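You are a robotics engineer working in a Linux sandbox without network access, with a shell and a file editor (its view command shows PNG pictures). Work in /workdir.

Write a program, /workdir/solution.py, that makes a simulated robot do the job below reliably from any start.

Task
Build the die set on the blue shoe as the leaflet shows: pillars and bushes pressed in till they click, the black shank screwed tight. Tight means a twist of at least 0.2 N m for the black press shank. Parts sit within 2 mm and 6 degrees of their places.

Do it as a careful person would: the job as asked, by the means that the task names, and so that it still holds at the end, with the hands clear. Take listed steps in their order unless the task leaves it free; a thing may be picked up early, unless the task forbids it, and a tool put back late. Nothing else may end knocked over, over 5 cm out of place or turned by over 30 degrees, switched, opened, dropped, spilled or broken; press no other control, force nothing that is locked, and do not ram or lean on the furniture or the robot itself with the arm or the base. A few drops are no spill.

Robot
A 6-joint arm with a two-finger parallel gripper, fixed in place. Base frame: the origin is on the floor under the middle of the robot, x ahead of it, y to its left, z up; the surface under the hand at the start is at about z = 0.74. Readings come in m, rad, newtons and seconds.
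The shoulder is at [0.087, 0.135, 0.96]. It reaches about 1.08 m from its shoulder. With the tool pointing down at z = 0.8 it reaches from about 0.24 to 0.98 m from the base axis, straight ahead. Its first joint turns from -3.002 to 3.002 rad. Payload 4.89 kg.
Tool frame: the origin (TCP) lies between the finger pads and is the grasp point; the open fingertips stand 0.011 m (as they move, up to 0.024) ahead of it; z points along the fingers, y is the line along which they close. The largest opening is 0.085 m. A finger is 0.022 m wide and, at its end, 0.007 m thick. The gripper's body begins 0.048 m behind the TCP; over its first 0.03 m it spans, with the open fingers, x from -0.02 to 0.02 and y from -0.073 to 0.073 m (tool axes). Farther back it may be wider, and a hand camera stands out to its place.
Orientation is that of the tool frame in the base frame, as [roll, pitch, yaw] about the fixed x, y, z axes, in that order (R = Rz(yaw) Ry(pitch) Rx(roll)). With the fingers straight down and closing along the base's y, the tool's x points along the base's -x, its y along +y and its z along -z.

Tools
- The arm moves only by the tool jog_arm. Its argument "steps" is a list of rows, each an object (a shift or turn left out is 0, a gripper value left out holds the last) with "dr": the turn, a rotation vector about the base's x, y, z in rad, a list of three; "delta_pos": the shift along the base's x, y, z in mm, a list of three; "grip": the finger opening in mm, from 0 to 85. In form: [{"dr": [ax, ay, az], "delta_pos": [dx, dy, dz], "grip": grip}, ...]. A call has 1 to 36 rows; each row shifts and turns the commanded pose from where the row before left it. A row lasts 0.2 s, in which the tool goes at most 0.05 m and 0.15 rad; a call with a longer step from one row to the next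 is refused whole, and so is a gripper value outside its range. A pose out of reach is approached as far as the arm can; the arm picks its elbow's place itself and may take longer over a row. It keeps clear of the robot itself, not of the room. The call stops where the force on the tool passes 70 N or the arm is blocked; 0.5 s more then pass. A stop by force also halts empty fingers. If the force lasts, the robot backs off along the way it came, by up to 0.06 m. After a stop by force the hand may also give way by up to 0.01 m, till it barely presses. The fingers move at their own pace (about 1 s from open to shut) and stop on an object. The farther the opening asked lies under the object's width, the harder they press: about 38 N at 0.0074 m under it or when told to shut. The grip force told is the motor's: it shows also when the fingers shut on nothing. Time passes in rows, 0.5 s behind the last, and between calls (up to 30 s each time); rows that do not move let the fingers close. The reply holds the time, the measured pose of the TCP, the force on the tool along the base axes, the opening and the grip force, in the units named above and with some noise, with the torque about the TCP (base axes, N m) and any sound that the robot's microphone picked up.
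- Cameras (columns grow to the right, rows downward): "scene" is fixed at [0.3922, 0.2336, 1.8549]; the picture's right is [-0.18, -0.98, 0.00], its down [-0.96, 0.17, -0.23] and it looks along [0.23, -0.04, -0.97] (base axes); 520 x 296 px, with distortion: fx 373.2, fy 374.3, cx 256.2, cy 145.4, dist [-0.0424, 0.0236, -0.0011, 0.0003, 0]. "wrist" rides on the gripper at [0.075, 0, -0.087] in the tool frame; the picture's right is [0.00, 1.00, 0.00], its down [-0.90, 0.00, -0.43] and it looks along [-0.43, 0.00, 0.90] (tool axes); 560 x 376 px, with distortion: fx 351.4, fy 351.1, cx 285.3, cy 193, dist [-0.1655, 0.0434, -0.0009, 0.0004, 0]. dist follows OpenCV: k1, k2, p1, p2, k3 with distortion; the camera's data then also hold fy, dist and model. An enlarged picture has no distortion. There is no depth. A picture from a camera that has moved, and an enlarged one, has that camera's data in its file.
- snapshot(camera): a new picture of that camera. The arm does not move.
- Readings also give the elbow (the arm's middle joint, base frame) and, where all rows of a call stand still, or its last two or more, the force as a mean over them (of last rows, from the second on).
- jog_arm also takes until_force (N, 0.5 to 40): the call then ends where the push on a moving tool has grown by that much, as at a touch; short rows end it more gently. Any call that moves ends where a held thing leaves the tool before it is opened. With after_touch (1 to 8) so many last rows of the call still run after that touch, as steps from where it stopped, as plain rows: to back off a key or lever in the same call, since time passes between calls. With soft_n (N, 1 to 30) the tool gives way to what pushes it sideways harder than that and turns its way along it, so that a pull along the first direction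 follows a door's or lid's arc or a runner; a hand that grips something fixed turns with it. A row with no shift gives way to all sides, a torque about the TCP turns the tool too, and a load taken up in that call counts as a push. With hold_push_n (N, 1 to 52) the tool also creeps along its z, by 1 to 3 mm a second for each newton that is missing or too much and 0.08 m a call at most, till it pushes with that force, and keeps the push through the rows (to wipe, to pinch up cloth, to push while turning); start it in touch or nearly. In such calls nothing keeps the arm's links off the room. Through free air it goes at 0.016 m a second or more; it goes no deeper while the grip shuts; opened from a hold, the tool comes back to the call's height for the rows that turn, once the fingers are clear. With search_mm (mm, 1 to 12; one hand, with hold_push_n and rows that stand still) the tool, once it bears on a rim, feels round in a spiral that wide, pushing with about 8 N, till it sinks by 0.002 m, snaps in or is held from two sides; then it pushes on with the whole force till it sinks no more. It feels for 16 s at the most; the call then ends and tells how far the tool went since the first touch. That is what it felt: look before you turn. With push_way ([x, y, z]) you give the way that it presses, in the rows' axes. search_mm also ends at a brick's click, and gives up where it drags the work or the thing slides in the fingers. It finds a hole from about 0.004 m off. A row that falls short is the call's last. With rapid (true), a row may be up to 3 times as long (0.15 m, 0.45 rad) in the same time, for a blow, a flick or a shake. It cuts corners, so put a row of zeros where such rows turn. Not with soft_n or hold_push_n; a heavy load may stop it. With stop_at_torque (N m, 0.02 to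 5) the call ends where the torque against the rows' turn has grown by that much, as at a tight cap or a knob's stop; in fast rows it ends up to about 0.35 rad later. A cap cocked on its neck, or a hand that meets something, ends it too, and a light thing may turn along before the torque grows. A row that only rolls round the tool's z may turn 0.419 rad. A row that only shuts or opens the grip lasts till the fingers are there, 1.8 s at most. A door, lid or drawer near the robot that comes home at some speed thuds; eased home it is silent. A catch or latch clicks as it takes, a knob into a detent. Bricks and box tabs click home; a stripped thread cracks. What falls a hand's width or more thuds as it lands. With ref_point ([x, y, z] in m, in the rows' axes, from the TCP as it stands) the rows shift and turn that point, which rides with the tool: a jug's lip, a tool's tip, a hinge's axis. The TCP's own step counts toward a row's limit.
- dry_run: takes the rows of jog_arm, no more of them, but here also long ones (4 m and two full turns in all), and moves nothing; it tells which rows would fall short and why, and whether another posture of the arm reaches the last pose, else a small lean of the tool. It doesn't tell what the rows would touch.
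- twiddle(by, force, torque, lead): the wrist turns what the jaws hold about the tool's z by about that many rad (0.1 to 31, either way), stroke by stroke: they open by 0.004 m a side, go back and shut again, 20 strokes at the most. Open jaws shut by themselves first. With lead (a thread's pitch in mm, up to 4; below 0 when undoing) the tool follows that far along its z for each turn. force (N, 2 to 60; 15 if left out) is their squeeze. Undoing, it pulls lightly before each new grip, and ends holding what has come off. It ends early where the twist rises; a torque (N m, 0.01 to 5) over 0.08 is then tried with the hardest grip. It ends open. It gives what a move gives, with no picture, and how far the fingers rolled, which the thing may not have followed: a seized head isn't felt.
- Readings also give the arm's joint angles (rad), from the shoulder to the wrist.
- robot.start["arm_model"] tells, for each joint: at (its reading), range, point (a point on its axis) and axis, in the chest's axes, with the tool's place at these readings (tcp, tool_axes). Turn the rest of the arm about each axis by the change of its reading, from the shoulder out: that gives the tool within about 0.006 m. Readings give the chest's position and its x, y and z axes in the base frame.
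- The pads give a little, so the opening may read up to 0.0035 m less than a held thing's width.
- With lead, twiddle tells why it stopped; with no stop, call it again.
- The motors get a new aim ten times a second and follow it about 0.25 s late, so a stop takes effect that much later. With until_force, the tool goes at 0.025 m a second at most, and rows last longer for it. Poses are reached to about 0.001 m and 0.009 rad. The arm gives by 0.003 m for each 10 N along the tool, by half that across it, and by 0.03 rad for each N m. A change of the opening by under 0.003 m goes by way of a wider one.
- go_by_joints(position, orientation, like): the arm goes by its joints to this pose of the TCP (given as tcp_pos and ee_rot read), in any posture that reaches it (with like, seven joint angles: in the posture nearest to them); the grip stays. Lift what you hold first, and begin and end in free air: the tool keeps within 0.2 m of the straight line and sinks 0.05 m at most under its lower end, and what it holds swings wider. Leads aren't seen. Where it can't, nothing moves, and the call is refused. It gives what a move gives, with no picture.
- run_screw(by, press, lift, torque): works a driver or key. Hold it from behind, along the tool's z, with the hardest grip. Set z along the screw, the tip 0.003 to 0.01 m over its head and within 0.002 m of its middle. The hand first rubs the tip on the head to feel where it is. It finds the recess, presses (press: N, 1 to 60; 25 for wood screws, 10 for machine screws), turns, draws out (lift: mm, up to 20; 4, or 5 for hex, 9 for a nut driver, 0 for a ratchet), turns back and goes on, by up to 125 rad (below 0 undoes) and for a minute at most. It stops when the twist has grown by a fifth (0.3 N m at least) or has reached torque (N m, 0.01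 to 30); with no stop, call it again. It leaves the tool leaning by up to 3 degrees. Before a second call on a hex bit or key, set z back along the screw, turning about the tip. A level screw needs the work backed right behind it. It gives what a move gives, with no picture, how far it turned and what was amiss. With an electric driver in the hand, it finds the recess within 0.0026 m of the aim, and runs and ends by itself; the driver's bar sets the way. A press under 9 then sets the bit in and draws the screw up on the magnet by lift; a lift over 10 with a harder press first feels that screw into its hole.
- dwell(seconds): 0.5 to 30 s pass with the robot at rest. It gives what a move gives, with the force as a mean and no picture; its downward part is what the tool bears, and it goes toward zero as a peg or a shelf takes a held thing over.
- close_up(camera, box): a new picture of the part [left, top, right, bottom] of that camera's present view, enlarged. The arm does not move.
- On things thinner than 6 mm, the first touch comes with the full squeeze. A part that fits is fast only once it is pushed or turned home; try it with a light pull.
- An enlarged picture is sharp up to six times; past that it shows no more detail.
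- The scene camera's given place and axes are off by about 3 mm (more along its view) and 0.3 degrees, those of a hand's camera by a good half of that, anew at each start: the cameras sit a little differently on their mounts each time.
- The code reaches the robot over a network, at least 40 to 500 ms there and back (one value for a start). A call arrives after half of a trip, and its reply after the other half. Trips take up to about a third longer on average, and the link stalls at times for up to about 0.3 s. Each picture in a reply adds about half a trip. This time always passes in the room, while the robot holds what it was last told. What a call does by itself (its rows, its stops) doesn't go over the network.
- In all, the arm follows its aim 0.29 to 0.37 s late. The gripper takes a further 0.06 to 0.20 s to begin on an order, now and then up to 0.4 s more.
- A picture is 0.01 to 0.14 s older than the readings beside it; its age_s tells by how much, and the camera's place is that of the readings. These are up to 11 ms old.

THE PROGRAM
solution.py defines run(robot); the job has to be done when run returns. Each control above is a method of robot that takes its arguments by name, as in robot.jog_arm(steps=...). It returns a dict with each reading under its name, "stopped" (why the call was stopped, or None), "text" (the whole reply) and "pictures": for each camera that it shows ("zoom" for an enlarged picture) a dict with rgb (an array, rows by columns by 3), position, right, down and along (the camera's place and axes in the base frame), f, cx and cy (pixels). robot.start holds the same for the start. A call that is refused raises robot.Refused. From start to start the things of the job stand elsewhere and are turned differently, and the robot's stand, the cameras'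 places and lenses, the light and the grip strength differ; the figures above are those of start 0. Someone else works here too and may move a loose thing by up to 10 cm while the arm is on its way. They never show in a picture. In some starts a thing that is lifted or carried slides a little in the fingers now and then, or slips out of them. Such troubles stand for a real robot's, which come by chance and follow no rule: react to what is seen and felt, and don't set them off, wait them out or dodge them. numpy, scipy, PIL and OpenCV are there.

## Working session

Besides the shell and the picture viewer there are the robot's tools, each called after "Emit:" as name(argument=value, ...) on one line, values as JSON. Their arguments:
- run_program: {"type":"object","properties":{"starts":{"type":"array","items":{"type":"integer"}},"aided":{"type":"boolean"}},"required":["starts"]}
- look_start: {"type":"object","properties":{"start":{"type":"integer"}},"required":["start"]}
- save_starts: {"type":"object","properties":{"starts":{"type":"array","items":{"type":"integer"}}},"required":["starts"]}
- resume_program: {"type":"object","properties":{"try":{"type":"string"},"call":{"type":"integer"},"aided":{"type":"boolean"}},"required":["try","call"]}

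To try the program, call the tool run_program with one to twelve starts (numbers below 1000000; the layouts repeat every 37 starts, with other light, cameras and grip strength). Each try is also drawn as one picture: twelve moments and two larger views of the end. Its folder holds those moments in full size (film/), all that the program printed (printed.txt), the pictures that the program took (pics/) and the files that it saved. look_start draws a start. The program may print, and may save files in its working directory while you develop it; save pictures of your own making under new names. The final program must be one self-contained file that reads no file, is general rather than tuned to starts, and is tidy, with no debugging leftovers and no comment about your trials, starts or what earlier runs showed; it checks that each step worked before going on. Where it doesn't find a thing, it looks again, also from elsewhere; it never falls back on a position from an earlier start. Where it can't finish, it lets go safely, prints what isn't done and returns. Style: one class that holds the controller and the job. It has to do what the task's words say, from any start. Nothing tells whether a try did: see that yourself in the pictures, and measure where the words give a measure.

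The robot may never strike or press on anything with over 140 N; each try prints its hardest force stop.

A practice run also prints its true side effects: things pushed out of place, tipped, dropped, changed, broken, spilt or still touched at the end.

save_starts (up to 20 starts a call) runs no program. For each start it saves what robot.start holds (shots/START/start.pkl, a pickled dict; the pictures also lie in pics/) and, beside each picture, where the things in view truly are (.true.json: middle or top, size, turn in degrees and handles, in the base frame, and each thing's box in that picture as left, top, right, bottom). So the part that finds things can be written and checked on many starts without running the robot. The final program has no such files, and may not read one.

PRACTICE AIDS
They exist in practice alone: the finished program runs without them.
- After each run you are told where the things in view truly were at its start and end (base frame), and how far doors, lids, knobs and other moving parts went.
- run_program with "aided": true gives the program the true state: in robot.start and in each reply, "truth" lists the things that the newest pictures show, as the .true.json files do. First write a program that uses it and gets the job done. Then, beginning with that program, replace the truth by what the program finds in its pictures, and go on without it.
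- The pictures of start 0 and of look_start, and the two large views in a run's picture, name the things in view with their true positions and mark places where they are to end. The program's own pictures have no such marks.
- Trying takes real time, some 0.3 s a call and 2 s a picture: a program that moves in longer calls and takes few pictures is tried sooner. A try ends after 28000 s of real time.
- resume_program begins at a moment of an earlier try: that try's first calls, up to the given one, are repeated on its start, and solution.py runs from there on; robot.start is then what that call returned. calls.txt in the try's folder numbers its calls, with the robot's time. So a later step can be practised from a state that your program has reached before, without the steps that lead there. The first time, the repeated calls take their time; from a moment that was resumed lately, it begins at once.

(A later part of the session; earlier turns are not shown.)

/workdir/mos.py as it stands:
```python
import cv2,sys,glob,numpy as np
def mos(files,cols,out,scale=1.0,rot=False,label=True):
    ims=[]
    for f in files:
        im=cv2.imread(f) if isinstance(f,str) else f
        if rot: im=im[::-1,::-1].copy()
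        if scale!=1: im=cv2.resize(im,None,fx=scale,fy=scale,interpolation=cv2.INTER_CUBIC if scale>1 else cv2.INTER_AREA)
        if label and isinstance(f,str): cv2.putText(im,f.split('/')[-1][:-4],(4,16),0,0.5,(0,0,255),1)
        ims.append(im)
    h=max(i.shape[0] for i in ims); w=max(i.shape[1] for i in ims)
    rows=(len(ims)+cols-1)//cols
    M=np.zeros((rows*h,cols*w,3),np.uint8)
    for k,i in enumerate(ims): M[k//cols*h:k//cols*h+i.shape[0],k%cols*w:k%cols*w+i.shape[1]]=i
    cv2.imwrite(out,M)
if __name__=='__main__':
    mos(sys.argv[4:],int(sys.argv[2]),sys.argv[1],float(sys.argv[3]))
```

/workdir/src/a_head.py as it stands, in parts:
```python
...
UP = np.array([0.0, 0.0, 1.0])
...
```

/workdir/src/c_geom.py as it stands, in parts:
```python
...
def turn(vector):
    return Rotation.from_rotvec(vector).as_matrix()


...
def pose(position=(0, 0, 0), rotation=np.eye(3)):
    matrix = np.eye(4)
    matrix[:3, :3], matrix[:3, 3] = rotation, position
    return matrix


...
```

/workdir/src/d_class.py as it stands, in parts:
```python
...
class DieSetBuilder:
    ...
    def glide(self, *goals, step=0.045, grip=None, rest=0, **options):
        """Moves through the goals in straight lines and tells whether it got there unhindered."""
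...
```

View /workdir/runs/021_start18/film.png

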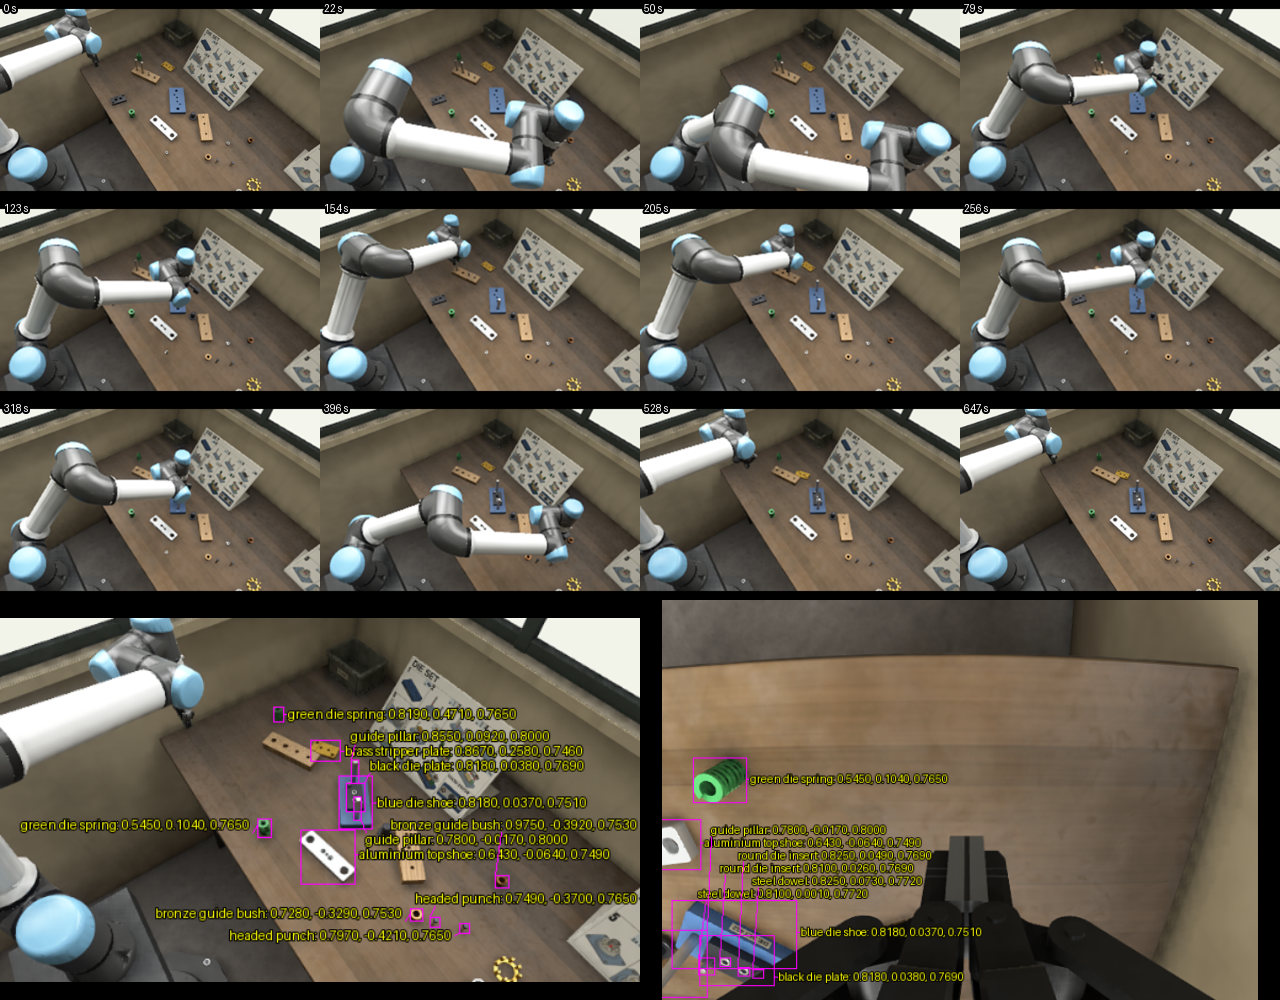

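```bash
cd /workdir && python3 mos.py v/a.png 3 0.8 runs/021_start18/d04{3,4,5,6,7,9}.jpg; for d in runs/021*; do echo == $d; grep -A1 -E " twist " $d/log.txt | tr -d '\n' | sed 's/  */ /g' | cut -c1-700; echo; done; ./lg 021_start50 190 | grep -B14 -A30 "heard: pop" | head -90
```

```text
== runs/021_start0
1070.6 c72 twist 1.24 [ 3. 4. 3. 5. 3. 0. 4. 6. 3. 2. 1. 6. 2. 5. 10. 10. 15. -1.] [-3.4 -0.5 0.7] 0 1084.4 c72 flange [595.1 167. 852.4] [-0. 0.1 0.1] [0.04, -0.02, -0.01] open 43.6 37.30 1109.5 c72 twist 0.64 [ 0. 8. 8. 9. 18. 14. 15. 22. 25. 31. 26. 40. 29. 44. 31. 36. 51. 36. 64. 55.] [-0.7 -0.6 -0.7] 0 

== runs/021_start12
 926.2 c73 twist 1.21 [ 7. 1. 5. 1. 3. 0. 1. 4. 5. 4. 6. 6. 2. 8. 5. 4. 34. 30.] [-2.4 -2.6 1.2] 0 939.4 c73 flange [832.6 -53.5 852.4] [ 0.1 -0.3 0.1] [0.02, -0.02, -0.02] open 44.4 41.50 941.3 c73 twist 0.09 [54. 54.] [ 2.5 -1.4 0. ] 0 945.5 c73 seated shank [ 0.5 0. -0. -0. -3.3 0.2] 0.68 d071

== runs/021_start18

== runs/021_start42
1160.6 c134 twist 1.22 [ 3. 3. 2. 5. 2. 4. 5. 5. 3. 2. 4. 5. 3. 2. 2. 3. 18. 34.] [-4.1 1.2 0.3] 0 1172.6 c134 flange [646.1 -65.9 853.1] [0. 0. 0.2] [0.0, 0.06, 0.0] open 43.0 37.40 1177.8 c134 twist 0.13 [39. 38. 46. 48. 55.] [-2.5 0.2 3.1] 0 1182.4 c135 seated shank [ 0.5 0.2 -0.8 -0. -5. 1.2] 0.70 d087

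== runs/021_start45
 964.1 c72 twist 1.21 [ 6. 3. 0. 5. 2. 1. 1. 1. 2. -1. 2. 4. 15. 14. 20. 22. 29. 24. 27. 27. 26. 30. 8. 4. 7.] [1.3 1.9 0.6] 0 -- 985.6 c72 twist 0.33 [ 8. 15. 19. 23. 23. 29. 32. 39. 36. 42. 47. 42.] [ 0.6 -0.6 2.5] 0 990.2 c72 seated shank [ 0. 0.5 -1.2 -0. -4.5 0.3] 0.69 d075

== runs/021_start50
1315.8 c194 twist 1.26 [-1. 1. 3. 2. 1. 5. 7. 3. 5. 2. 5. 3. 5. 21. 18. 27. 21. 3. 8. 4. 7. 36.] [0.1 0. 2.5] 0 --1333.9 c194 twist 0.17 [25. 24. 27. 32. 39. 49. 50. 51.] [ 2.8 -1.4 2.8] 0 1338.1 c194 seated shank [ 0.1 0.1 -1.5 -0. -3.7 -0.5] 0.54 d107

== runs/021_start52
1031.1 c127 twist 1.23 [ 1. 1. 2. 3. 3. 7. 1. 2. 2. 3. 1. 5. 4. 3. 27. 28. 5. 2. 8. 9.] [-0.1 0.2 0.1] 0 --1055.1 c127 twist 0.35 [14. 18. 21. 17. 22. 27. 30. 33. 33. 37. 34. 42. 37. 39. 45. 46.] [ 0.2 -0.5 0. ] 0 1059.5 c127 seated shank [ 0.3 0.1 -0.7 -0. -4.2 -0.5] 0.66 d093

== runs/021_start54
 946.9 c85 twist 1.20 [ 2. 0. 4. 2. 5. -2. -3. 1. 3. 3. 4. 2. 1. 3. 15. 26. 32. 32. 32. 35. 33. 5. 6.] [2.1 3.1 0.3] 0 -- 970.7 c85 twist 0.35 [12. 21. 10. 23. 17. 23. 34. 30. 35. 36. 30. 42. 32. 52. 40. 41.] [-1.6 -2.4 -0.3] 0 975.0 c85 seated shank [ 0.4 0.1 -0.8 -0. -4.5 2.2] 0.64 d078

 911.0 c176 pressed -0.2 [ 632.6 -294.2  792.1] [-1.2  2.1 16.4] [0.12, 0.15, 0.03] open 19.0 1.00 
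 913.7 c176 seated bush [ 0.7 -0.1 -0.2 -0.   0.4  0.6] 0.61 d081
 916.1 c176 measure top [0.6 0.2 0.  1.6] 0.73 d082
 924.5 c177 gripped [ 570.6 -313.8  763.8] [-0.1 -0.   0.1] [0.07, -0.04, 0.02] open 50.2 21.80 
 924.5 c177 measure top [ 0.1 -0.5  0.  -1.4] 0.65 d083
 924.5 c177 ref [ 0.1 -0.5 -0.1] 0.65 0.68 hold [-0.6 20.7 -0.1] 
 930.6 c178 measure shoe [ 0.2 -0.5  0.  -2.1] 0.60 d084
 932.9 c178 expect shoe 0.00 0 d085
 937.7 c178 slot top [697.6   6.7 812. ] short 0.00 
 937.7 c178 above [697.6   6.8 858.8] [ 0.4 -0.9 -4.8] [-0.03, 0.0, 0.02] open 50.2 21.90 
 958.2 c178   ease [698.2   6.7 852.4] [-0.5 -0.2  0.5] 0.00 0 
 959.9 c178   ease [697.2   6.9 850.8] [ 0.5 -0.5  0.3] -0.04 0 
 961.6 c178   ease [697.3   7.1 850.8] [-1.3 -2.8  0.8] -0.09 0 
 963.4 c178   ease [697.1   7.2 850.7] [ 0.7 -3.5  0.3] -0.06 0 
 966.9 c178 HEARD heard: pop 
 969.3 c178 pushed [697.4   6.6 815.3] [-2.1  0.  -3.8] [0.04, 0.02, 0.09] open 50.2 22.00 
 984.9 c178 pressed -0.4 [698.1   6.3 851.7] [-3.5 -0.5 16.6] [0.2, 0.27, 0.0] open 41.5 3.00 
 987.1 c178 seated top [ 0.3 -0.  -0.  -3.4 -1.   1.3] 0.73 d086
 988.9 c179 measure shoe [ 0.5 -0.1  0.  -1. ] 0.70 d087
 994.9 c179 HEARD heard: snap 
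 999.6 c179 pressed -0.5 [746.9  49.4 863.7] [-1.5 -0.1 16.8] [0.12, 0.23, -0.01] open 19.6 0.90 
1002.2 c179 seated bush [ 0.3 -0.4 -0.7 -0.   0.1  0.9] 0.62 d088
1004.0 c180 measure shoe [ 0.2  0.1  0.  -1. ] 0.71 d089
1017.1 c180 pressed -0.4 [647.5 -38.2 863.8] [-1.7  0.7 16.8] [0.05, 0.09, 0.0] open 19.2 0.30 
1019.8 c180 seated bush [ 0.5 -0.5 -0.7 -0.   0.2  1.1] 0.63 d090
1021.6 c181 measure shoe [ 0.2 -0.   0.  -0.6] 0.70 d091
1032.3 c181 pressed 0.1 [648.8 -37.5 880.1] [-3.7  0.8 16.7] [0.06, 0.17, -0.01] open 6.2 0.90 
1035.0 c181 seated pillar [ 0.4 -0.1  0.3  0.   2.   0.7] 0.64 d092
1037.1 c182 measure shoe [ 0.4  0.1 -0.  -2.8] 0.68 d093
1047.8 c182 pressed 0.1 [746.3  52.  880.1] [-3.3  0.3 16.6] [0.01, 0.16, 0.02] open 6.2 0.30 
1050.5 c182 seated pillar [ 0.3  0.1  0.2  0.   1.6 -0.5] 0.62 d094
1055.5 c183 measure punch [ 0.8  0.4 -0.   0. ] 0.67 d095
1064.5 c183 gripped [ 687.9 -402.2  802.2] [ 0.2 -0.1 -0.1] [0.01, 0.0, -0.01] open 12.5 21.50 
1064.5 c184 measure punch [-0.1 -0.5  0.  -0. ] 0.61 d096
1064.5 c184 ref [ 0.  -0.1  0.9] 0.61 0.62 hold [ 0.5 24.5  3.5] 
1066.7 c184 SLID punch [-0.4  1.7 -3.2] 0.25 0.56 d097
1071.0 c185 measure shoe [ 0.3  0.4  0.  -2.5] 0.68 d098
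1080.0 c186 slot punch [708.   16.1 780. ] short 11.00 
1080.0 c186 above [707.4  16.4 833.4] [-0.5 -0.1 -0.7] [-0.02, 0.0, 0.01] open 12.5 21.80 
1085.7 c186 pushed [707.8  16.2 789.8] [-1.6 -0.   8.5] [0.01, 0.16, 0.0] open 12.5 21.70 
1100.8 c186 pressed -0.4 [708.1  14.7 853.6] [-2.5 -0.8 16.2] [-0.03, 0.09, -0.01] open 0.2 12.10 
1103.1 c186 seated punch [ 0.2 -0.4 -0.1 -0.   0.3  1. ] 0.52 d099
1107.0 c187 measure punch [ 0.7  0.3 -0.   0. ] 0.62 d100
1117.1 c187 gripped [ 742.8 -412.1  802.5] [-0.1 -0.1  0.1] [-0.03, 0.0, -0.02] open 13.1 21.80 
1117.1 c188 measure punch [-0.5 -0.2  0.  -0. ] 0.49 d101
```

View /workdir/v/a.png

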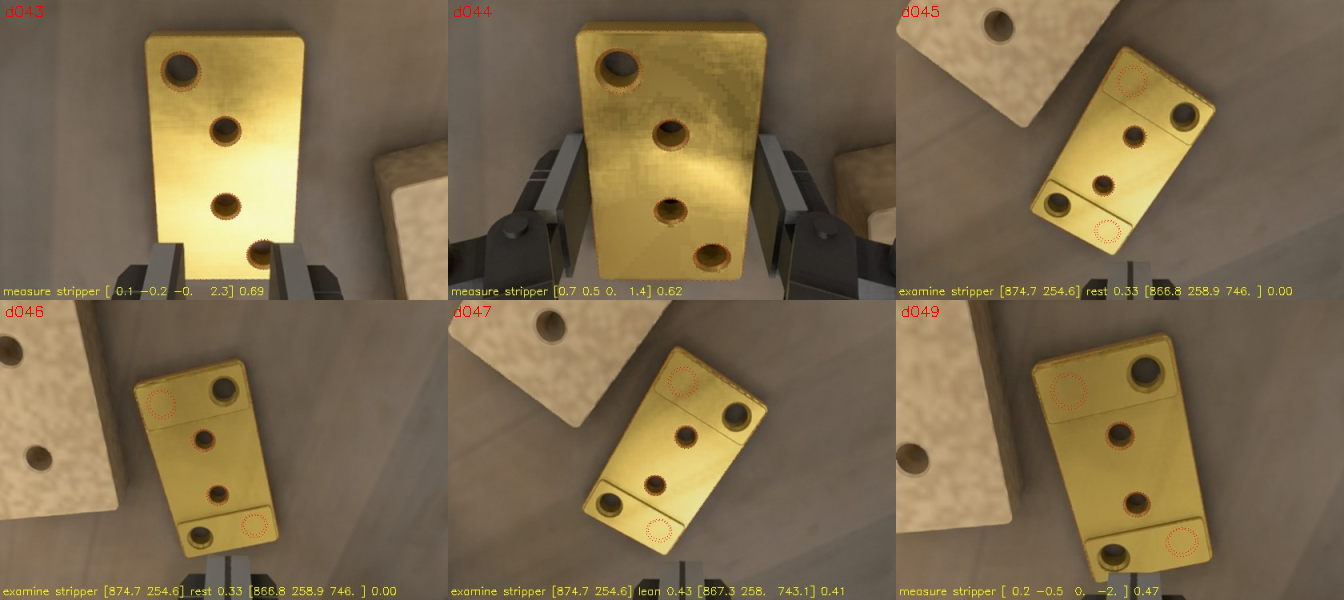

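```bash
cd /workdir && cp solution.py old/sol_021.py && cat src/x_exp.py | head -130; grep -n "def plan_seat" -A22 src/f_job.py; grep -n "def take" -A20 src/f_job.py; grep -n twiddle runs/021_start12/calls.txt runs/021_start42/calls.txt runs/021_start45/calls.txt; tail -12 runs/021_start12/calls.txt; tail -14 runs/021_start42/calls.txt
```

```text
    def say(self, tag, reply=None):
        r = reply or self.reply
        extra = [l for l in r['text'].split('\n') if not l.startswith(('clock', 'tcp_pos', 'ee_rot', 'force', 'mean force', 'moment', 'opening', 'grip_force', 'joint', 'elbow', 'chest'))]
        pos = self.frame_of(self.held)[:3, 3] if self.held else self.tool[:3, 3]
        self.note(tag, pos / MM, self.force, r['moment'], 'open %.1f' % (r['opening'] / MM), r['grip_force'], extra)

    def pick(self, part, yaw, width, tip):
        frame = self.frame_of(part)
        top = apply(frame, UP * height_of(part.kind))
        self.travel(self.viewpoint(top, 0.22, yaw, 0), grip=85 * MM)
        part.frame, m = self.measure(part, [self.look(self.envelope(part.kind, frame, 6 * MM))], 5 * MM)
        frame = part.frame
        if 'size' in SHAPES[part.kind]:
            yaw = yaw + wrap(yaw_of(frame) - yaw, np.pi)
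        goal = pose(apply(frame, UP * (tip + fingertip(width))), tool_rotation(yaw))
        clear = height_of(part.kind) - tip + 12 * MM
        self.glide(self.raised(goal, max(clear, self.aim[2, 3] - goal[2, 3])), self.raised(goal, clear), grip=width + 14 * MM)
        self.glide(goal, step=0.01)
        self.settle(goal)
        self.say('down')
        self.set_grip(0)
        self.say('gripped')
        part.frame = np.linalg.inv(self.tool) @ frame
        part.frame[1, 3] = 0
        self.held = part
        self.glide(self.raised(self.aim, 0.04), step=0.012, rest=3)
        self.say('lifted')
        self.in_hand(part)

    def in_hand(self, part):
        frame = self.frame_of(part)
        view = self.look(self.envelope(part.kind, frame, 3 * MM))
        sights = self.sights([view], part)
        def place(v, sight):
            return self.tool @ pose(v[:3], turn(v[3:])) @ part.frame @ sight.offset
        v, m = self.polish(sights, place, np.zeros(6), [MM, .3 * MM, MM, .003, .02, .003], (5, 3, 2, 1.5, 1))
        self.note('inhand', part.kind, v / MM, m, views=[view], sights=sights, frame=place(v, Record(offset=np.eye(4))))

    def seat(self, part, carrier, spot, entry, yaw, press, stop=0.0):
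        def goal_for():
            slot = self.frame_of(carrier) @ pose(np.array(spot) * MM)
            own = pose((0, 0, 0), tool_rotation(yaw)) @ part.frame
            spin = wrap(yaw_of(own) - yaw_of(slot))
            if 'size' in SHAPES[part.kind]:
                spin = np.round(spin / np.pi) * np.pi
            return slot @ upright(0, 0, 0, spin) @ np.linalg.inv(part.frame), upright(*np.array(spot) * MM, spin)
        goal, _ = goal_for()
        self.travel(self.raised(goal, entry + 0.03))
        self.in_hand(part)
        carrier.frame, m = self.measure(carrier, [self.look(self.envelope(carrier.kind, carrier.frame, 4 * MM))], 3 * MM)
        goal, local = goal_for()
        self.glide(self.raised(goal, entry + 3 * MM), step=0.012)
        self.settle(self.raised(goal, entry + 3 * MM), part.frame[:3, 3])
        self.note('goal', (goal @ part.frame)[:3, 3] / MM)
        self.say('above')
        self.glide(self.raised(self.aim, -entry - 3 * MM + stop - (0 if stop else 8 * MM)), step=0.004, until_force=8)
        self.say('lowered')
        for f in press:
            self.jog([{'delta_pos': [0, 0, 0]}] * 10, hold_push_n=f)
            self.say('pressed %d' % f)
        if press:
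            self.glide(self.tool)
        self.set_grip(self.opening + 14 * MM)
        self.say('released')
        self.held = None
        part.carrier, part.frame = carrier, local
        self.glide(self.raised(self.aim, 0.02), self.raised(self.aim, 0.12), step=0.02, grip=None)
        top = apply(self.frame_of(part), UP * height_of(part.kind))
        self.travel(self.viewpoint(top, 0.24, yaw, 0.25), grip=85 * MM)
        view = self.look(self.envelope(part.kind, self.frame_of(part), 8 * MM))
        sights = self.sights([view], part, [part])
        frame = self.frame_of(part)
        def place(v, sight):
            return pose(UP * v[0]) @ frame
        v, m = self.search(sights, place, [np.arange(-10, 10, .25) * MM], .3 * MM)
        self.note('height', part.kind, v / MM, m, views=[view], sights=sights, frame=place(v, None))

    def run(self):
        self.lens = self.view_of(self.robot.start['pictures']['wrist'])
        self.lens_in_tool = np.linalg.inv(self.tool) @ self.lens.frame
        self.note(self.arm, self.lens_in_tool * 1000)
        names = {'blue die shoe': 'shoe', 'steel dowel': 'dowel', 'black die plate': 'die', 'brass stripper plate': 'stripper', 'aluminium top shoe': 'top', 'round die insert': 'insert', 'green die spring': 'spring', 'headed punch': 'punch', 'guide pillar': 'pillar', 'bronze guide bush': 'bush'}
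        P = {}
        for t in self.robot.start['truth']:
            part = Record(kind=names[t['name']], frame=upright(*t['centre'][:2], t['foot_top_z'][0], np.radians(t['yaw'])), carrier=None)
            self.parts.append(part); P.setdefault(part.kind, []).append(part)
        shank = Record(kind='shank', frame=upright(0.7652, 0.0883, TABLE), carrier=None); self.parts.append(shank)
        shoe, top = P['shoe'][0], P['top'][0]
        self.calibrate(shoe)
        a = yaw_of(shoe.frame); rack = np.radians(-66)
        for part, spot in zip(P['pillar'], PILLAR_HOLES):
            self.pick(part, rack + np.pi, 16 * MM, 82 * MM)
            self.seat(part, shoe, (*spot, 4), 18 * MM, a + np.pi / 2, (15, 25, 35, 45))
        for part, spot in zip(P['dowel'], DOWEL_HOLES):
            self.pick(part, rack + np.pi, 10 * MM, 28 * MM)
            self.seat(part, shoe, (*spot, 10), 12 * MM, a + (np.pi if spot[0] > 0 else 0), (15,))
        self.pick(P['die'][0], yaw_of(P['die'][0].frame), 50 * MM, 3 * MM)
        self.seat(P['die'][0], shoe, (0, 0, 22), 32 * MM, a, ())
        for part, spot in zip(P['insert'], PUNCH_HOLES):
            self.pick(part, 0, 16 * MM, 7 * MM)
            self.seat(part, shoe, (*spot, 22), 14 * MM, a + (np.pi if spot[0] > 0 else 0), (), 8 * MM)
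        self.pick(P['stripper'][0], yaw_of(P['stripper'][0].frame), 50 * MM, 3 * MM)
        self.seat(P['stripper'][0], shoe, (0, 0, 36), 18 * MM, a, ())
        for part, spot in zip(P['spring'], PILLAR_HOLES):
            self.pick(part, 0.5, 31 * MM, 30 * MM)
            self.seat(part, shoe, (*spot, 22), 94 * MM, a + np.pi / 2, ())
        for part, spot in zip(P['bush'], PILLAR_HOLES):
            self.pick(part, 0, 28 * MM, 18.5 * MM)
            self.seat(part, top, (*spot, 1), 17 * MM, yaw_of(top.frame) - np.pi / 2, (15, 25, 35, 45))
        self.pick(top, yaw_of(top.frame) - np.pi, 50 * MM, 3 * MM)
        self.seat(top, shoe, (0, 0, 72), 44 * MM, a, ())
        for part, spot in zip(P['punch'], PUNCH_HOLES):
            self.pick(part, 0, 13 * MM, 42 * MM)
            self.seat(part, shoe, (*spot, 40), 50 * MM, a + np.pi / 2, (), 9 * MM)
        self.pick(shank, 0, 25 * MM, 28 * MM)
        goal = shoe.frame @ pose((0, 0, 90 * MM))
        goal = pose(goal[:3, 3] - tool_rotation(0) @ shank.frame[:3, 3], tool_rotation(0))
        self.travel(self.raised(goal, 0.02))
        self.glide(self.raised(goal, 3 * MM))
        self.settle(self.raised(goal, 3 * MM), shank.frame[:3, 3])
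        self.say('above')
        self.glide(self.raised(self.aim, -15 * MM), step=0.003, until_force=6)
        self.say('lowered')
        self.robot.close_up(camera='wrist', box=[200, 150, 370, 330])
258:    def plan_seat(self, kind, carrier, spot, in_hand):
259-        """How to seat a part that lies like this in the hand; None if it can't be seated so."""
260-        step, base, options = STEPS[kind], self.frame_of(carrier), []
261-        if kind == 'shank' and (in_hand[2, 2] > -0.997 or abs(in_hand[0, 3]) > 3 * MM):
262-            return None
263-        for spin, play in product((0, np.pi) if kind in PLATES else np.arange(24) * np.pi / 12, (14, 8)):
264-            slot = upright(*np.multiply(spot, MM), step.level, spin)
265-            tool = base @ slot @ inverse(in_hand)
266-            short = max(0.0, base[2, 3] + step.face + MM - lowest_tip(tool, step.width))
267-            if (tilt_of(tool) < 0.92 and short < step.entry - 3 * MM
268-                    and self.posture(raised(tool, step.entry + 0.025)).reached):
269-                twist = abs(wrap(yaw_of(tool) - np.pi - self.posture(tool).heading))
270-                options.append((0.1 * (14 - play) + 30 * short + (twist if kind == 'shank' else 0.04 * angle_between(tool, self.aim)),
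271-                                Record(slot=slot, short=short, tool=raised(tool, short), opening=step.width + play * MM)))
272-        return cheapest(options, lambda plan: max(self.approach_cost(plan.tool, plan.opening),
273-                                                  self.hazard(raised(plan.tool, 0.03), plan.opening)))[0]
274-
275-    def take(self, kind, carrier, spot):
276-        """Gets a part of this kind into the fingers in such a way that it can be seated."""
277-        def seatable(in_hand):
278-            return self.plan_seat(kind, carrier, spot, in_hand) is not None
279-        for _ in range(8):
280-            if self.held and self.held.kind == kind and self.held.misses < 2 and seatable(self.held.frame):
275:    def take(self, kind, carrier, spot):
276-        """Gets a part of this kind into the fingers in such a way that it can be seated."""
277-        def seatable(in_hand):
278-            return self.plan_seat(kind, carrier, spot, in_hand) is not None
279-        for _ in range(8):
280-            if self.held and self.held.kind == kind and self.held.misses < 2 and seatable(self.held.frame):
281-                return
282-            if self.held:
283-                self.set_down()
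284-            part = self.find(kind)
285-            hindrances = self.lying_on(self.root_of(carrier)) + self.lying_on(part)
286-            if any(other is part for other in hindrances) and all(other is part for other in hindrances):
287-                hindrances = []
288-            if hindrances:
289-                self.move_aside(hindrances[0])
290-            elif not self.pick(part, lambda in_hand: 0 if seatable(in_hand) else 4):
291-                self.make_room(part)
292-        raise Setback(f'the {kind} cannot be taken in a way that lets it be seated')
293-
294-    def offer(self, carrier, spot):
295-        """Brings the held part to just above its place. Gives the plan for seating it."""
runs/021_start12/calls.txt:583:583 866.8 s twiddle
runs/021_start12/calls.txt:584:584 896.6 s twiddle
runs/021_start42/calls.txt:704:704 1099.9 s twiddle
runs/021_start42/calls.txt:705:705 1129.7 s twiddle
runs/021_start45/calls.txt:571:571 895.7 s twiddle
runs/021_start45/calls.txt:572:572 924.9 s twiddle
611 934.2 s jog_arm
612 935.1 s jog_arm
613 936.1 s jog_arm
614 937.1 s jog_arm
615 939.4 s jog_arm
616 940.4 s jog_arm
617 941.3 s jog_arm
618 942.5 s jog_arm
619 944.3 s jog_arm
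620 945.5 s jog_arm
621 945.6 s close_up
622 948.4 s jog_arm
733 1168.4 s jog_arm
734 1169.5 s jog_arm
735 1170.5 s jog_arm
736 1172.6 s jog_arm
737 1173.7 s jog_arm
738 1174.6 s jog_arm
739 1175.6 s jog_arm
740 1176.8 s jog_arm
741 1177.8 s jog_arm
742 1179.4 s jog_arm
743 1181.2 s jog_arm
744 1182.4 s jog_arm
745 1182.6 s close_up
746 1185.6 s jog_arm
```

```bash
cd /workdir && ls runs/020_start12 runs/019_start17; cat runs/020_start12/printed.txt | head -120; ls /tmp/*.py
```

```text
runs/019_start17:
calls.txt
film
film.png
pics
printed.txt
solution.py

runs/020_start12:
calls.txt
film
film.png
pics
printed.txt
solution.py
6.004 None  0.0382 [0.8326, -0.0539, 0.872]
[0.8326, -0.0533, 0.8528] [0.6, -0.1, -0.1]
coarse [0.01, -0.04, 0.06] [-0.8, -0.3, 0.3] (d26,t-154,p80) 3 4 1 3 5 (d26,t-154,p52) 7 3 15 6 (d26,t-154,p29)
fwd [-0.02, 0.0, 1.08] [0.0, -1.5, -0.7] (d26,t-154,p29) 4 3 2 8 7 (d26,t-154,p26) 7 5 3 4 9 (d26,t-154,p22) 6 7 7 9 3 (d26,t-154,p19) 10 10 8 11 11 (d26,t-154,p15) 14 11 11 15 16 (d26,t-154,p12) 15 14 18 27 24 (d26,t-154,p9) 23 22 30 31 31 (d26,t-154,p5) 35 37 36 43 42 (d26,t-154,p2) 45 48 51 49 53 (d26,t-154,p-2) 50 59 61 60 66 (d26,t-154,p-4) 69 68 74 72 80 (d26,t-154,p-8) 83 76 86 86 97 (d26,t-154,p-11) 89 97 96 95 102 (d26,t-154,p-13) 100heard: pop 89 89 104 108 (d26,t-155,p-16) (d26,t-155,p-16)
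(d26,t-155,p-16)
back [0.05, 0.02, -0.5] [-0.6, 0.1, 0.2] (d26,t-154,p-16) -17 -25 -36 -55 -57 (d26,t-154,p-14) -46 -52 -52 -53 -63 (d26,t-154,p-13) -65 -64 -67 -71 -71 (d26,t-154,p-11) -77 -77 -76 -71 -76 (d26,t-154,p-8) -69 -62 -67 -60 -64 (d26,t-154,p-5) -61 -59 -54 -45 -50 (d26,t-154,p-1) (d26,t-154,p-1)
/tmp/e1.py
```

```bash
cd /workdir && cat runs/020_start12/solution.py | tail -60
```

```text
import numpy as np
def run(robot):
    def heard(r): return ''.join(l for l in r['text'].split('\n') if 'heard' in l)
    def turns():
        t = robot.snapshot(camera='wrist')['truth']
        return '(' + ','.join('%s%.0f' % (x['name'].split()[-2][0], x['yaw']) for x in t if x['name'] in ('black press shank', 'aluminium top shoe', 'blue die shoe')) + ')'
    def sweep(tag, step, n, lim, every=5):
        out=[turns()]
        for k in range(n):
            r = robot.jog_arm(steps=[{'dr': [0, 0, step]}])
            out.append('%.0f' % (100*r['moment'][2]) + heard(r))
            if abs(r['moment'][2]) > lim: break
            if k % every == every-1: out.append(turns())
        print(tag, r['moment'], r['force'], ' '.join(out), turns())
    r = robot.twiddle(by=6.0, force=20, lead=1.25)
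    print(r['fingers rolled'], r['stopped'], heard(r), r['opening'], r['tcp_pos'])
    robot.jog_arm(steps=[{'grip': 56}])
    r=robot.jog_arm(steps=[{'delta_pos':[0,0,(852.9-1000*r['tcp_pos'][2])/12], 'dr':[0,0,0.14]}]*12); print(r['tcp_pos'], r['force'])
    robot.jog_arm(steps=[{'grip': 0}])
    sweep('coarse', -0.1, 9, 0.3)
    sweep('fwd', -0.012, 70, 1.1)
    robot.jog_arm(steps=[{'grip': 56}]); print(turns()); robot.jog_arm(steps=[{'grip': 0}])
    sweep('back', 0.012, 30, 1.5)
    robot.jog_arm(steps=[{'grip': 56}])
    robot.jog_arm(steps=[{'delta_pos':[0,0,30]}]*3+[{'delta_pos':[-30,-30,20]}]*5)
```

```bash
cd /workdir && cat > solution.py <<'EOF'
import numpy as np
def run(robot):
    def heard(r): return ''.join(l for l in r['text'].split('\n') if 'heard' in l)
    def turns():
        t = robot.snapshot(camera='wrist')['truth']
        return '(' + ','.join('%s%.0f z%.1f' % (x['name'].split()[-2][0], x['yaw'], 1000*x['centre'][2]) for x in t if x['name'] in ('black press shank', 'aluminium top shoe')) + ')'
    def sweep(tag, step, n, lim, every=5):
        print(tag, turns())
        for k in range(n):
            r = robot.jog_arm(steps=[{'dr': [0, 0, step]}])
            print('%.3f' % (step*(k+1)), 'yaw %.3f' % r['ee_rot'][2], r['moment'], r['force'], r['opening'], heard(r), turns() if k % every == every-1 else '')
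            if abs(r['moment'][2]) > lim: break
    sweep('fwd', -0.02, 60, 0.9, 4)
    robot.jog_arm(steps=[{'grip': 56}])
    robot.jog_arm(steps=[{'delta_pos':[0,0,30]}]*3)
EOF
sed -n 572,590p runs/021_start45/calls.txt
```

```text
572 924.9 s twiddle
573 926.4 s jog_arm
574 931.3 s jog_arm
575 933.0 s jog_arm
576 934.0 s jog_arm
577 936.3 s jog_arm
578 937.4 s jog_arm
579 938.5 s jog_arm
580 939.6 s jog_arm
581 940.6 s jog_arm
582 941.7 s jog_arm
583 942.8 s jog_arm
584 943.9 s jog_arm
585 944.9 s jog_arm
586 946.0 s jog_arm
587 947.0 s jog_arm
588 948.1 s jog_arm
589 950.0 s jog_arm
590 951.1 s jog_arm
```

Emit:
resume_program(try="021_start12", call=617, aided=true)

```text
start 12: the program ran to its end; ended at 948 s after 8 calls; force stops 0; side effects: none; picture: runs/022_start12/film.png
truly, at the start (base frame, m): blue die shoe middle [0.832, -0.054, 0.751], turned 26.0 degrees; steel dowel middle [0.929, 0.145, 0.772], turned -81.0 degrees; steel dowel middle [0.936, 0.101, 0.772], turned -81.0 degrees; black die plate middle [0.588, 0.065, 0.747], turned -173.0 degrees; brass stripper plate middle [0.695, 0.396, 0.746], turned -141.0 degrees; aluminium top shoe middle [0.617, -0.232, 0.749], turned -133.0 degrees; round die insert middle [0.891, -0.188, 0.747], turned -175.0 degrees; green die spring middle [0.738, 0.064, 0.765], turned 123.0 degrees; headed punch middle [0.96, -0.458, 0.765], turned 14.0 degrees; round die insert middle [0.885, -0.545, 0.747], turned 160.0 degrees; green die spring middle [0.64, 0.284, 0.765], turned 104.0 degrees; headed punch middle [0.937, -0.166, 0.765], turned 86.0 degrees; guide pillar middle [0.915, 0.236, 0.806], turned -81.0 degrees; guide pillar middle [0.922, 0.19, 0.806], turned -81.0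 degrees; bronze guide bush middle [0.69, -0.054, 0.753], turned -51.0 degrees; bronze guide bush middle [0.814, -0.506, 0.753], turned -84.0 degrees
truly, at the end (base frame, m): blue die shoe middle [0.832, -0.054, 0.751], turned 26.0 degrees; black die plate middle [0.832, -0.054, 0.769], turned -154.0 degrees; brass stripper plate middle [0.832, -0.054, 0.782], turned -154.0 degrees; aluminium top shoe middle [0.832, -0.054, 0.821], turned -154.0 degrees; green die spring middle [0.774, -0.082, 0.787], turned 100.0 degrees; guide pillar middle [0.892, -0.025, 0.8], turned -85.0 degrees; guide pillar middle [0.773, -0.082, 0.8], turned -86.0 degrees; bronze guide bush middle [0.773, -0.082, 0.827], turned -86.0 degrees; bronze guide bush middle [0.892, -0.025, 0.827], turned -89.0 degrees; black press shank middle [0.832, -0.054, 0.847], turned 33.0 degrees; short beech block middle [0.817, -0.245, 0.754], turned -90.0 degrees; leaflet middle [1.1, 0.044, 0.873], turned -89.0 degrees; drilled beech block middle [0.925, 0.168, 0.754], turned -81.0 degrees
fwd (t-154 z821.0,p32 z847.0)
-0.020 yaw -2.688 [-0.04, 0.01, 0.55] [2.2, -1.8, -0.4] 0.0438  
-0.040 yaw -2.705 [0.01, 0.01, 0.69] [0.8, -0.7, 0.1] 0.0438  
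-0.060 yaw -2.725 [0.02, 0.0, 0.82] [3.3, -1.9, 0.9] 0.0438  
-0.080 yaw -2.740 [-0.02, -0.03, 0.94] [0.9, -0.7, 0.1] 0.0438  (t-155 z821.0,p32 z847.0)
```

```bash
cd /workdir && cat > solution.py <<'EOF'
import numpy as np
def run(robot):
    def heard(r): return ''.join(l for l in r['text'].split('\n') if 'heard' in l)
    def turns():
        t = robot.snapshot(camera='wrist')['truth']
        return '(' + ','.join('%s%.0f' % (x['name'].split()[-2][0], x['yaw']) for x in t if x['name'] in ('black press shank', 'aluminium top shoe')) + ')'
    def sweep(tag, step, n, lim, every=5):
        out=[turns()]
        for k in range(n):
            r = robot.jog_arm(steps=[{'dr': [0, 0, step]}])
            out.append('%.0f' % (100*r['moment'][2]) + heard(r))
            if abs(r['moment'][2]) > lim: break
            if k % every == every-1: out.append(turns())
        print(tag, r['moment'], r['force'], ' '.join(out), turns())
    def regrip():
        robot.jog_arm(steps=[{'grip': 56}]); robot.jog_arm(steps=[{'grip': 0}])
    regrip()
    sweep('back', 0.02, 20, 1.2, 2)
    regrip()
    sweep('fwd', -0.02, 60, 0.8, 3)
    robot.jog_arm(steps=[{'grip': 56}])
    robot.jog_arm(steps=[{'delta_pos':[0,0,30]}]*3)
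EOF
```

```text
(no output)
```

Emit:
resume_program(try="021_start12", call=617, aided=true)

```text
start 12: the program ran to its end; ended at 997 s after 70 calls; force stops 0; side effects: none; picture: runs/023_start12/film.png
truly, at the start (base frame, m): blue die shoe middle [0.832, -0.054, 0.751], turned 26.0 degrees; steel dowel middle [0.929, 0.145, 0.772], turned -81.0 degrees; steel dowel middle [0.936, 0.101, 0.772], turned -81.0 degrees; black die plate middle [0.588, 0.065, 0.747], turned -173.0 degrees; brass stripper plate middle [0.695, 0.396, 0.746], turned -141.0 degrees; aluminium top shoe middle [0.617, -0.232, 0.749], turned -133.0 degrees; round die insert middle [0.891, -0.188, 0.747], turned -175.0 degrees; green die spring middle [0.738, 0.064, 0.765], turned 123.0 degrees; headed punch middle [0.96, -0.458, 0.765], turned 14.0 degrees; round die insert middle [0.885, -0.545, 0.747], turned 160.0 degrees; green die spring middle [0.64, 0.284, 0.765], turned 104.0 degrees; headed punch middle [0.937, -0.166, 0.765], turned 86.0 degrees; guide pillar middle [0.915, 0.236, 0.806], turned -81.0 degrees; guide pillar middle [0.922, 0.19, 0.806], turned -81.0 degrees; bronze guide bush middle [0.69, -0.054, 0.753], turned -51.0 degrees; bronze guide bush middle [0.814, -0.506, 0.753], turned -84.0 degrees
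truly, at the end (base frame, m): blue die shoe middle [0.832, -0.054, 0.751], turned 26.0 degrees; black die plate middle [0.832, -0.054, 0.769], turned -154.0 degrees; brass stripper plate middle [0.832, -0.054, 0.782], turned -154.0 degrees; aluminium top shoe middle [0.832, -0.054, 0.821], turned -154.0 degrees; green die spring middle [0.774, -0.082, 0.787], turned 100.0 degrees; guide pillar middle [0.892, -0.025, 0.8], turned -85.0 degrees; guide pillar middle [0.773, -0.082, 0.8], turned -86.0 degrees; bronze guide bush middle [0.773, -0.082, 0.827], turned -86.0 degrees; bronze guide bush middle [0.892, -0.025, 0.827], turned -89.0 degrees; black press shank middle [0.832, -0.054, 0.847], turned 33.0 degrees; short beech block middle [0.817, -0.245, 0.754], turned -90.0 degrees; leaflet middle [1.1, 0.044, 0.873], turned -89.0 degrees; drilled beech block middle [0.925, 0.168, 0.754], turned -81.0 degrees
back [-0.03, 0.02, -0.06] [0.2, 0.1, 3.2] (t-154,p33) -32 -30 (t-154,p34) -30 -32 (t-154,p37) -6 -8 (t-154,p39) -4 -6 (t-154,p42) -7 -4 (t-154,p44) -5 -4 (t-154,p46) -1 -3 (t-154,p49) -5 -3 (t-154,p51) -1 -3 (t-154,p53) -4 -6 (t-154,p55) (t-154,p55)
fwd [-0.02, 0.0, 0.82] [0.6, -0.1, -0.8] (t-154,p55) 1 3 4 (t-154,p52) 1 5 1 (t-154,p49) 6 0 4 (t-154,p45) 3 5 6 (t-154,p42) 0 5 3 (t-154,p38) 7 24 30 (t-154,p35) 31 36 55 (t-154,p32) 73 82 (t-154,p32)
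```

```bash
cd /workdir && grep -h HEARD runs/021*/log.txt | cut -c12- | sed 's/^[0-9 ]*//' | sort | uniq -c; cat > solution.py <<'EOF'
import numpy as np
def run(robot):
    def heard(r): return ''.join(l for l in r['text'].split('\n') if 'heard' in l)
    def turns():
        t = robot.snapshot(camera='wrist')['truth']
        return '(' + ','.join('%s%.0f' % (x['name'].split()[-2][0], x['yaw']) for x in t if x['name'] in ('black press shank', 'aluminium top shoe')) + ')'
    def sweep(tag, step, n, lim, every=5):
        out=[turns()]
        for k in range(n):
            r = robot.jog_arm(steps=[{'dr': [0, 0, step]}])
            out.append('%.0f' % (100*r['moment'][2]) + heard(r))
            if abs(r['moment'][2]) > lim: break
            if k % every == every-1: out.append(turns())
        print(tag, r['moment'], r['force'], ' '.join(out), turns())
    def regrip():
        robot.jog_arm(steps=[{'grip': 56}]); robot.jog_arm(steps=[{'grip': 0}])
    print([x for x in robot.snapshot(camera='wrist')['truth'] if 'shank' in x['name']])
    sweep('fwd', -0.02, 60, 0.75, 3)
    regrip()
    sweep('back', 0.02, 60, 1.2, 3)
    regrip()
    sweep('fwd', -0.02, 70, 0.75, 3)
    robot.jog_arm(steps=[{'grip': 56}])
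    robot.jog_arm(steps=[{'delta_pos':[0,0,30]}]*3)
EOF
```

```text
      1 HEARD heard: pop 
     31 HEARD heard: snap 
```

Emit:
resume_program(try="021_start45", call=586, aided=true)

```text
start 45: the program ran to its end; ended at 1178 s after 259 calls; force stops 0; side effects: none; picture: runs/024_start45/film.png
truly, at the start (base frame, m): blue die shoe middle [0.762, 0.075, 0.751], turned -175.0 degrees; black die plate middle [0.526, 0.143, 0.747], turned -30.0 degrees; brass stripper plate middle [0.65, 0.294, 0.746], turned -80.0 degrees; aluminium top shoe middle [0.677, -0.158, 0.749], turned -89.0 degrees; round die insert middle [0.508, -0.403, 0.747], turned -9.0 degrees; green die spring middle [0.49, 0.306, 0.765], turned 152.0 degrees; headed punch middle [0.769, -0.465, 0.765], turned -178.0 degrees; green die spring middle [0.679, 0.4, 0.765], turned -15.0 degrees; headed punch middle [0.604, -0.03, 0.765], turned -36.0 degrees; guide pillar middle [0.871, 0.319, 0.806], turned -115.0 degrees; guide pillar middle [0.851, 0.278, 0.806], turned -115.0 degrees; bronze guide bush middle [0.665, -0.374, 0.753], turned 53.0 degrees; bronze guide bush middle [0.505, -0.153, 0.753], turned 38.0 degrees; black press shank middle [0.748, -0.07, 0.766], turned 115.0 degrees
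truly, at the end (base frame, m): blue die shoe middle [0.762, 0.075, 0.751], turned -175.0 degrees; black die plate middle [0.762, 0.075, 0.769], turned 5.0 degrees; brass stripper plate middle [0.761, 0.074, 0.782], turned -175.0 degrees; aluminium top shoe middle [0.762, 0.075, 0.821], turned 5.0 degrees; green die spring middle [0.696, 0.069, 0.787], turned 156.0 degrees; guide pillar middle [0.828, 0.08, 0.8], turned -110.0 degrees; guide pillar middle [0.696, 0.069, 0.8], turned -111.0 degrees; bronze guide bush middle [0.696, 0.069, 0.827], turned 146.0 degrees; bronze guide bush middle [0.828, 0.08, 0.827], turned 132.0 degrees; black press shank middle [0.762, 0.075, 0.847], turned 122.0 degrees; drilled beech block middle [0.842, 0.258, 0.754], turned -115.0 degrees; short beech block middle [0.767, -0.195, 0.754], turned -90.0 degrees; leaflet middle [1.076, -0.057, 0.873], turned -79.0 degrees
[{'name': 'black press shank', 'centre': [0.762, 0.075, 0.847], 'size': [0.044, 0.044, 0.053], 'yaw': -177.0, 'tilt': 0, 'foot_top_z': [0.821, 0.874]}]
fwd [0.02, 0.02, 0.62] [1.0, 0.2, -0.6] (t5,p-177) 3 3 5 (t5,p179) 0 4 5 (t5,p176) 3 -1 2 (t5,p172) 2 3 15 (t5,p169) 17 13 15 (t5,p166) 17 21 20 (t5,p162) 20 20 25 (t5,p159) 26 25 26 (t5,p156) 3 7 5 (t5,p152) 7 7 10 (t5,p148) 5 9 8 (t5,p145) 13 12 16 (t5,p142) 13 16 21 (t5,p138) 25 23 32 (t5,p135) 32 42 42 (t5,p132) 47 52 51 (t5,p129) 51 51 60 (t5,p127) 57 55 54 (t5,p126) 44 37 41 (t5,p125) 42 53 62 (t5,p124) (t5,p124)
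back [-0.02, -0.05, -0.02] [-1.0, -0.1, -0.8] (t5,p124) -18 -59 -61 (t5,p126) -47 -52 -48 (t5,p130) -45 -43 -38 (t5,p133) -31 -29 -25 (t5,p137) -20 -20 -19 (t5,p140) -15 -16 -10 (t5,p144) -10 -8 -8 (t5,p147) -3 -7 -7 (t5,p151) -7 -5 -2 (t5,p154) -9 -3 -4 (t5,p158) -28 -24 -26 (t5,p161) -25 -19 -18 (t5,p165) -17 -11 -13 (t5,p168) -16 -5 -6 (t5,p172) -1 -1 -2 (t5,p175) -1 -4 -6 (t5,p179) -2 -2 -5 (t5,p-178) 1 -4 -6 (t5,p-175) -3 -4 -3 (t5,p-171) 0 -2 -2 (t5,p-168) (t5,p-168)
fwd [0.02, -0.02, 0.79] [0.0, 2.0, 1.3] (t5,p-168) 5 4 7 (t5,p-171) -3 3 5 (t5,p-174) 4 4 4 (t5,p-178) 6 2 1 (t5,p179) 3 5 3 (t5,p175) 0 1 5 (t5,p172) 5 5 11 (t5,p169) 14 13 16 (t5,p165) 16 16 21 (t5,p162) 25 27 25 (t5,p158) 26 30 29 (t5,p155) 1 4 5 (t5,p151) 7 9 10 (t5,p148) 8 10 10 (t5,p144) 11 10 18 (t5,p141) 22 18 24 (t5,p138) 33 28 32 (t5,p134) 34 41 47 (t5,p131) 50 49 55 (t5,p128) 53 61 62 (t5,p126) 66 72 75 (t5,p124) 74 79 (t5,p122)
```

```bash
cd /workdir && cat > /tmp/head.py <<'EOF'
import numpy as np
def run(robot):
    def heard(r): return ''.join(l for l in r['text'].split('\n') if 'heard' in l)
    def turns():
        t = robot.snapshot(camera='wrist')['truth']
        return '(' + ','.join('%s%.0f' % (x['name'].split()[-2][0], x['yaw']) for x in t if x['name'] in ('black press shank', 'aluminium top shoe')) + ')'
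    def sweep(tag, step, n, lim, every=5):
        out=[turns()]
        for k in range(n):
            r = robot.jog_arm(steps=[{'dr': [0, 0, step]}])
            out.append('%.0f' % (100*r['moment'][2]) + heard(r))
            if abs(r['moment'][2]) > lim: break
            if k % every == every-1: out.append(turns())
        print(tag, r['moment'], r['force'], ' '.join(out), turns())
    def regrip():
        robot.jog_arm(steps=[{'grip': 56}]); robot.jog_arm(steps=[{'grip': 0}])
    def nudge(tag, **row):
        r = robot.jog_arm(steps=[row]); print(tag, r['moment'], r['force'], heard(r), turns())
    def leave():
        robot.jog_arm(steps=[{'grip': 56}])
        robot.jog_arm(steps=[{'delta_pos':[0,0,30]}]*3)
EOF
cat /tmp/head.py - > solution.py <<'EOF'
    nudge('down', delta_pos=[0,0,-3]); nudge('down', delta_pos=[0,0,-3]); nudge('up', delta_pos=[0,0,6])
    sweep('fwd', -0.02, 10, 0.6, 2)
    nudge('up', delta_pos=[0,0,2]); nudge('down', delta_pos=[0,0,-2])
    sweep('fwd', -0.02, 10, 0.6, 2)
    for v in ([1,0,0],[-2,0,0],[1,0,0],[0,1,0],[0,-2,0],[0,1,0]):
        nudge('side', delta_pos=v)
    sweep('fwd', -0.02, 10, 0.6, 2)
    sweep('hard', -0.02, 40, 1.5, 2)
    leave()
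EOF
```

```text
(no output)
```

Emit:
resume_program(try="021_start12", call=617, aided=true)

```text
start 12: the program ran to its end; ended at 1006 s after 96 calls; force stops 0; side effects: none; picture: runs/025_start12/film.png
truly, at the start (base frame, m): blue die shoe middle [0.832, -0.054, 0.751], turned 26.0 degrees; steel dowel middle [0.929, 0.145, 0.772], turned -81.0 degrees; steel dowel middle [0.936, 0.101, 0.772], turned -81.0 degrees; black die plate middle [0.588, 0.065, 0.747], turned -173.0 degrees; brass stripper plate middle [0.695, 0.396, 0.746], turned -141.0 degrees; aluminium top shoe middle [0.617, -0.232, 0.749], turned -133.0 degrees; round die insert middle [0.891, -0.188, 0.747], turned -175.0 degrees; green die spring middle [0.738, 0.064, 0.765], turned 123.0 degrees; headed punch middle [0.96, -0.458, 0.765], turned 14.0 degrees; round die insert middle [0.885, -0.545, 0.747], turned 160.0 degrees; green die spring middle [0.64, 0.284, 0.765], turned 104.0 degrees; headed punch middle [0.937, -0.166, 0.765], turned 86.0 degrees; guide pillar middle [0.915, 0.236, 0.806], turned -81.0 degrees; guide pillar middle [0.922, 0.19, 0.806], turned -81.0 degrees; bronze guide bush middle [0.69, -0.054, 0.753], turned -51.0 degrees; bronze guide bush middle [0.814, -0.506, 0.753], turned -84.0 degrees
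truly, at the end (base frame, m): blue die shoe middle [0.832, -0.054, 0.751], turned 26.0 degrees; black die plate middle [0.832, -0.054, 0.769], turned -154.0 degrees; brass stripper plate middle [0.832, -0.054, 0.782], turned -154.0 degrees; aluminium top shoe middle [0.832, -0.054, 0.821], turned -155.0 degrees; green die spring middle [0.773, -0.082, 0.787], turned 100.0 degrees; guide pillar middle [0.892, -0.025, 0.8], turned -86.0 degrees; guide pillar middle [0.773, -0.082, 0.8], turned -86.0 degrees; bronze guide bush middle [0.773, -0.082, 0.827], turned -84.0 degrees; bronze guide bush middle [0.892, -0.025, 0.827], turned -91.0 degrees; black press shank middle [0.832, -0.054, 0.847], turned 32.0 degrees; short beech block middle [0.817, -0.245, 0.754], turned -90.0 degrees; leaflet middle [1.1, 0.044, 0.873], turned -89.0 degrees; drilled beech block middle [0.925, 0.168, 0.754], turned -81.0 degrees
down [0.05, 0.04, 0.5] [1.1, -2.0, 5.7]  (t-154,p32)
down [0.04, 0.05, 0.42] [-1.7, -0.1, 9.5]  (t-154,p32)
up [-0.01, -0.07, 0.41] [2.6, -1.5, -1.1]  (t-154,p32)
fwd [0.0, -0.01, 0.71] [2.5, -1.6, -0.2] (t-154,p32) 58 71 (t-154,p32)
up [-0.01, -0.04, 0.66] [0.9, -0.6, -4.3]  (t-154,p32)
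down [-0.01, -0.01, 0.67] [-0.7, -1.2, -0.3]  (t-154,p32)
fwd [-0.02, -0.02, 0.82] [1.5, -0.5, 0.4] (t-154,p32) 82 (t-155,p32)
side [0.0, 0.05, 0.7] [-4.2, 0.8, 0.9]  (t-155,p32)
side [-0.01, 0.01, 0.72] [4.0, 0.4, -0.3]  (t-155,p32)
side [0.01, -0.02, 0.63] [2.0, -1.9, -0.2]  (t-155,p32)
side [0.01, -0.01, 0.7] [2.0, -2.9, -0.3]  (t-155,p32)
side [0.01, 0.01, 0.68] [1.8, 1.1, 0.5]  (t-155,p32)
side [0.01, 0.0, 0.64] [4.9, -0.4, 0.7]  (t-155,p32)
fwd [-0.11, -0.06, 0.92] [1.7, -1.5, 1.3] (t-155,p32) 92 (t-155,p32)
hard [0.01, 0.03, 0.71] [-1.9, 2.2, 2.3] (t-155,p32) 90heard: pop 100 (t-155,p32) 105heard: pop 115 (t-155,p32) 95 90 (t-155,p32) 86 79 (t-155,p32) 79 70 (t-155,p32) 54 54 (t-155,p32) 57 75 (t-155,p32) 83 94 (t-155,p32) 103 110 (t-155,p32) 113 118 (t-155,p32) 94 86 (t-155,p32) 80 82 (t-155,p32) 78 74 (t-155,p32) 54 54 (t-155,p32) 60 76 (t-155,p32) 79 90 (t-155,p32) 103 115 (t-155,p32) 113 109 (t-155,p32) 89 85 (t-155,p32) 82 71 (t-155,p32) (t-155,p32)
```

```bash
cd /workdir && cat > /tmp/exp_tail.py <<'EOF'

class Exp(DieSetBuilder):
    SKIP = ('dowel', 'die', 'insert', 'stripper', 'punch')
    def open_places(self):
        return [p for p in super().open_places() if p[0] not in self.SKIP]
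    def wrench(self, width):
        def turns():
            t = self.robot.snapshot(camera='wrist')['truth']
            return '(' + ','.join('%s%.0f' % (x['name'].split()[-2][0], x['yaw']) for x in t if x['name'] in ('black press shank', 'aluminium top shoe')) + ')'
        self.glide(pose(self.aim[:3, 3], turn(-0.6 * UP) @ self.aim[:3, :3]))
        out = [turns()]
        for k in range(80):
            self.glide(pose(self.aim[:3, 3], turn(-0.02 * UP) @ self.aim[:3, :3]))
            out.append('%.0f' % (100 * self.moment[2]))
            if self.moment[2] > 0.7:
                break
            if k % 5 == 4:
                out.append('[%.1f]' % (0.6 + 0.02 * (k + 1)) + turns())
        print(' '.join(out), turns())
        return 0.6


def run(robot):
    Exp(robot).run()
EOF
./mk && cat /tmp/exp_tail.py >> solution.py
```

```text
1811 solution.py
```

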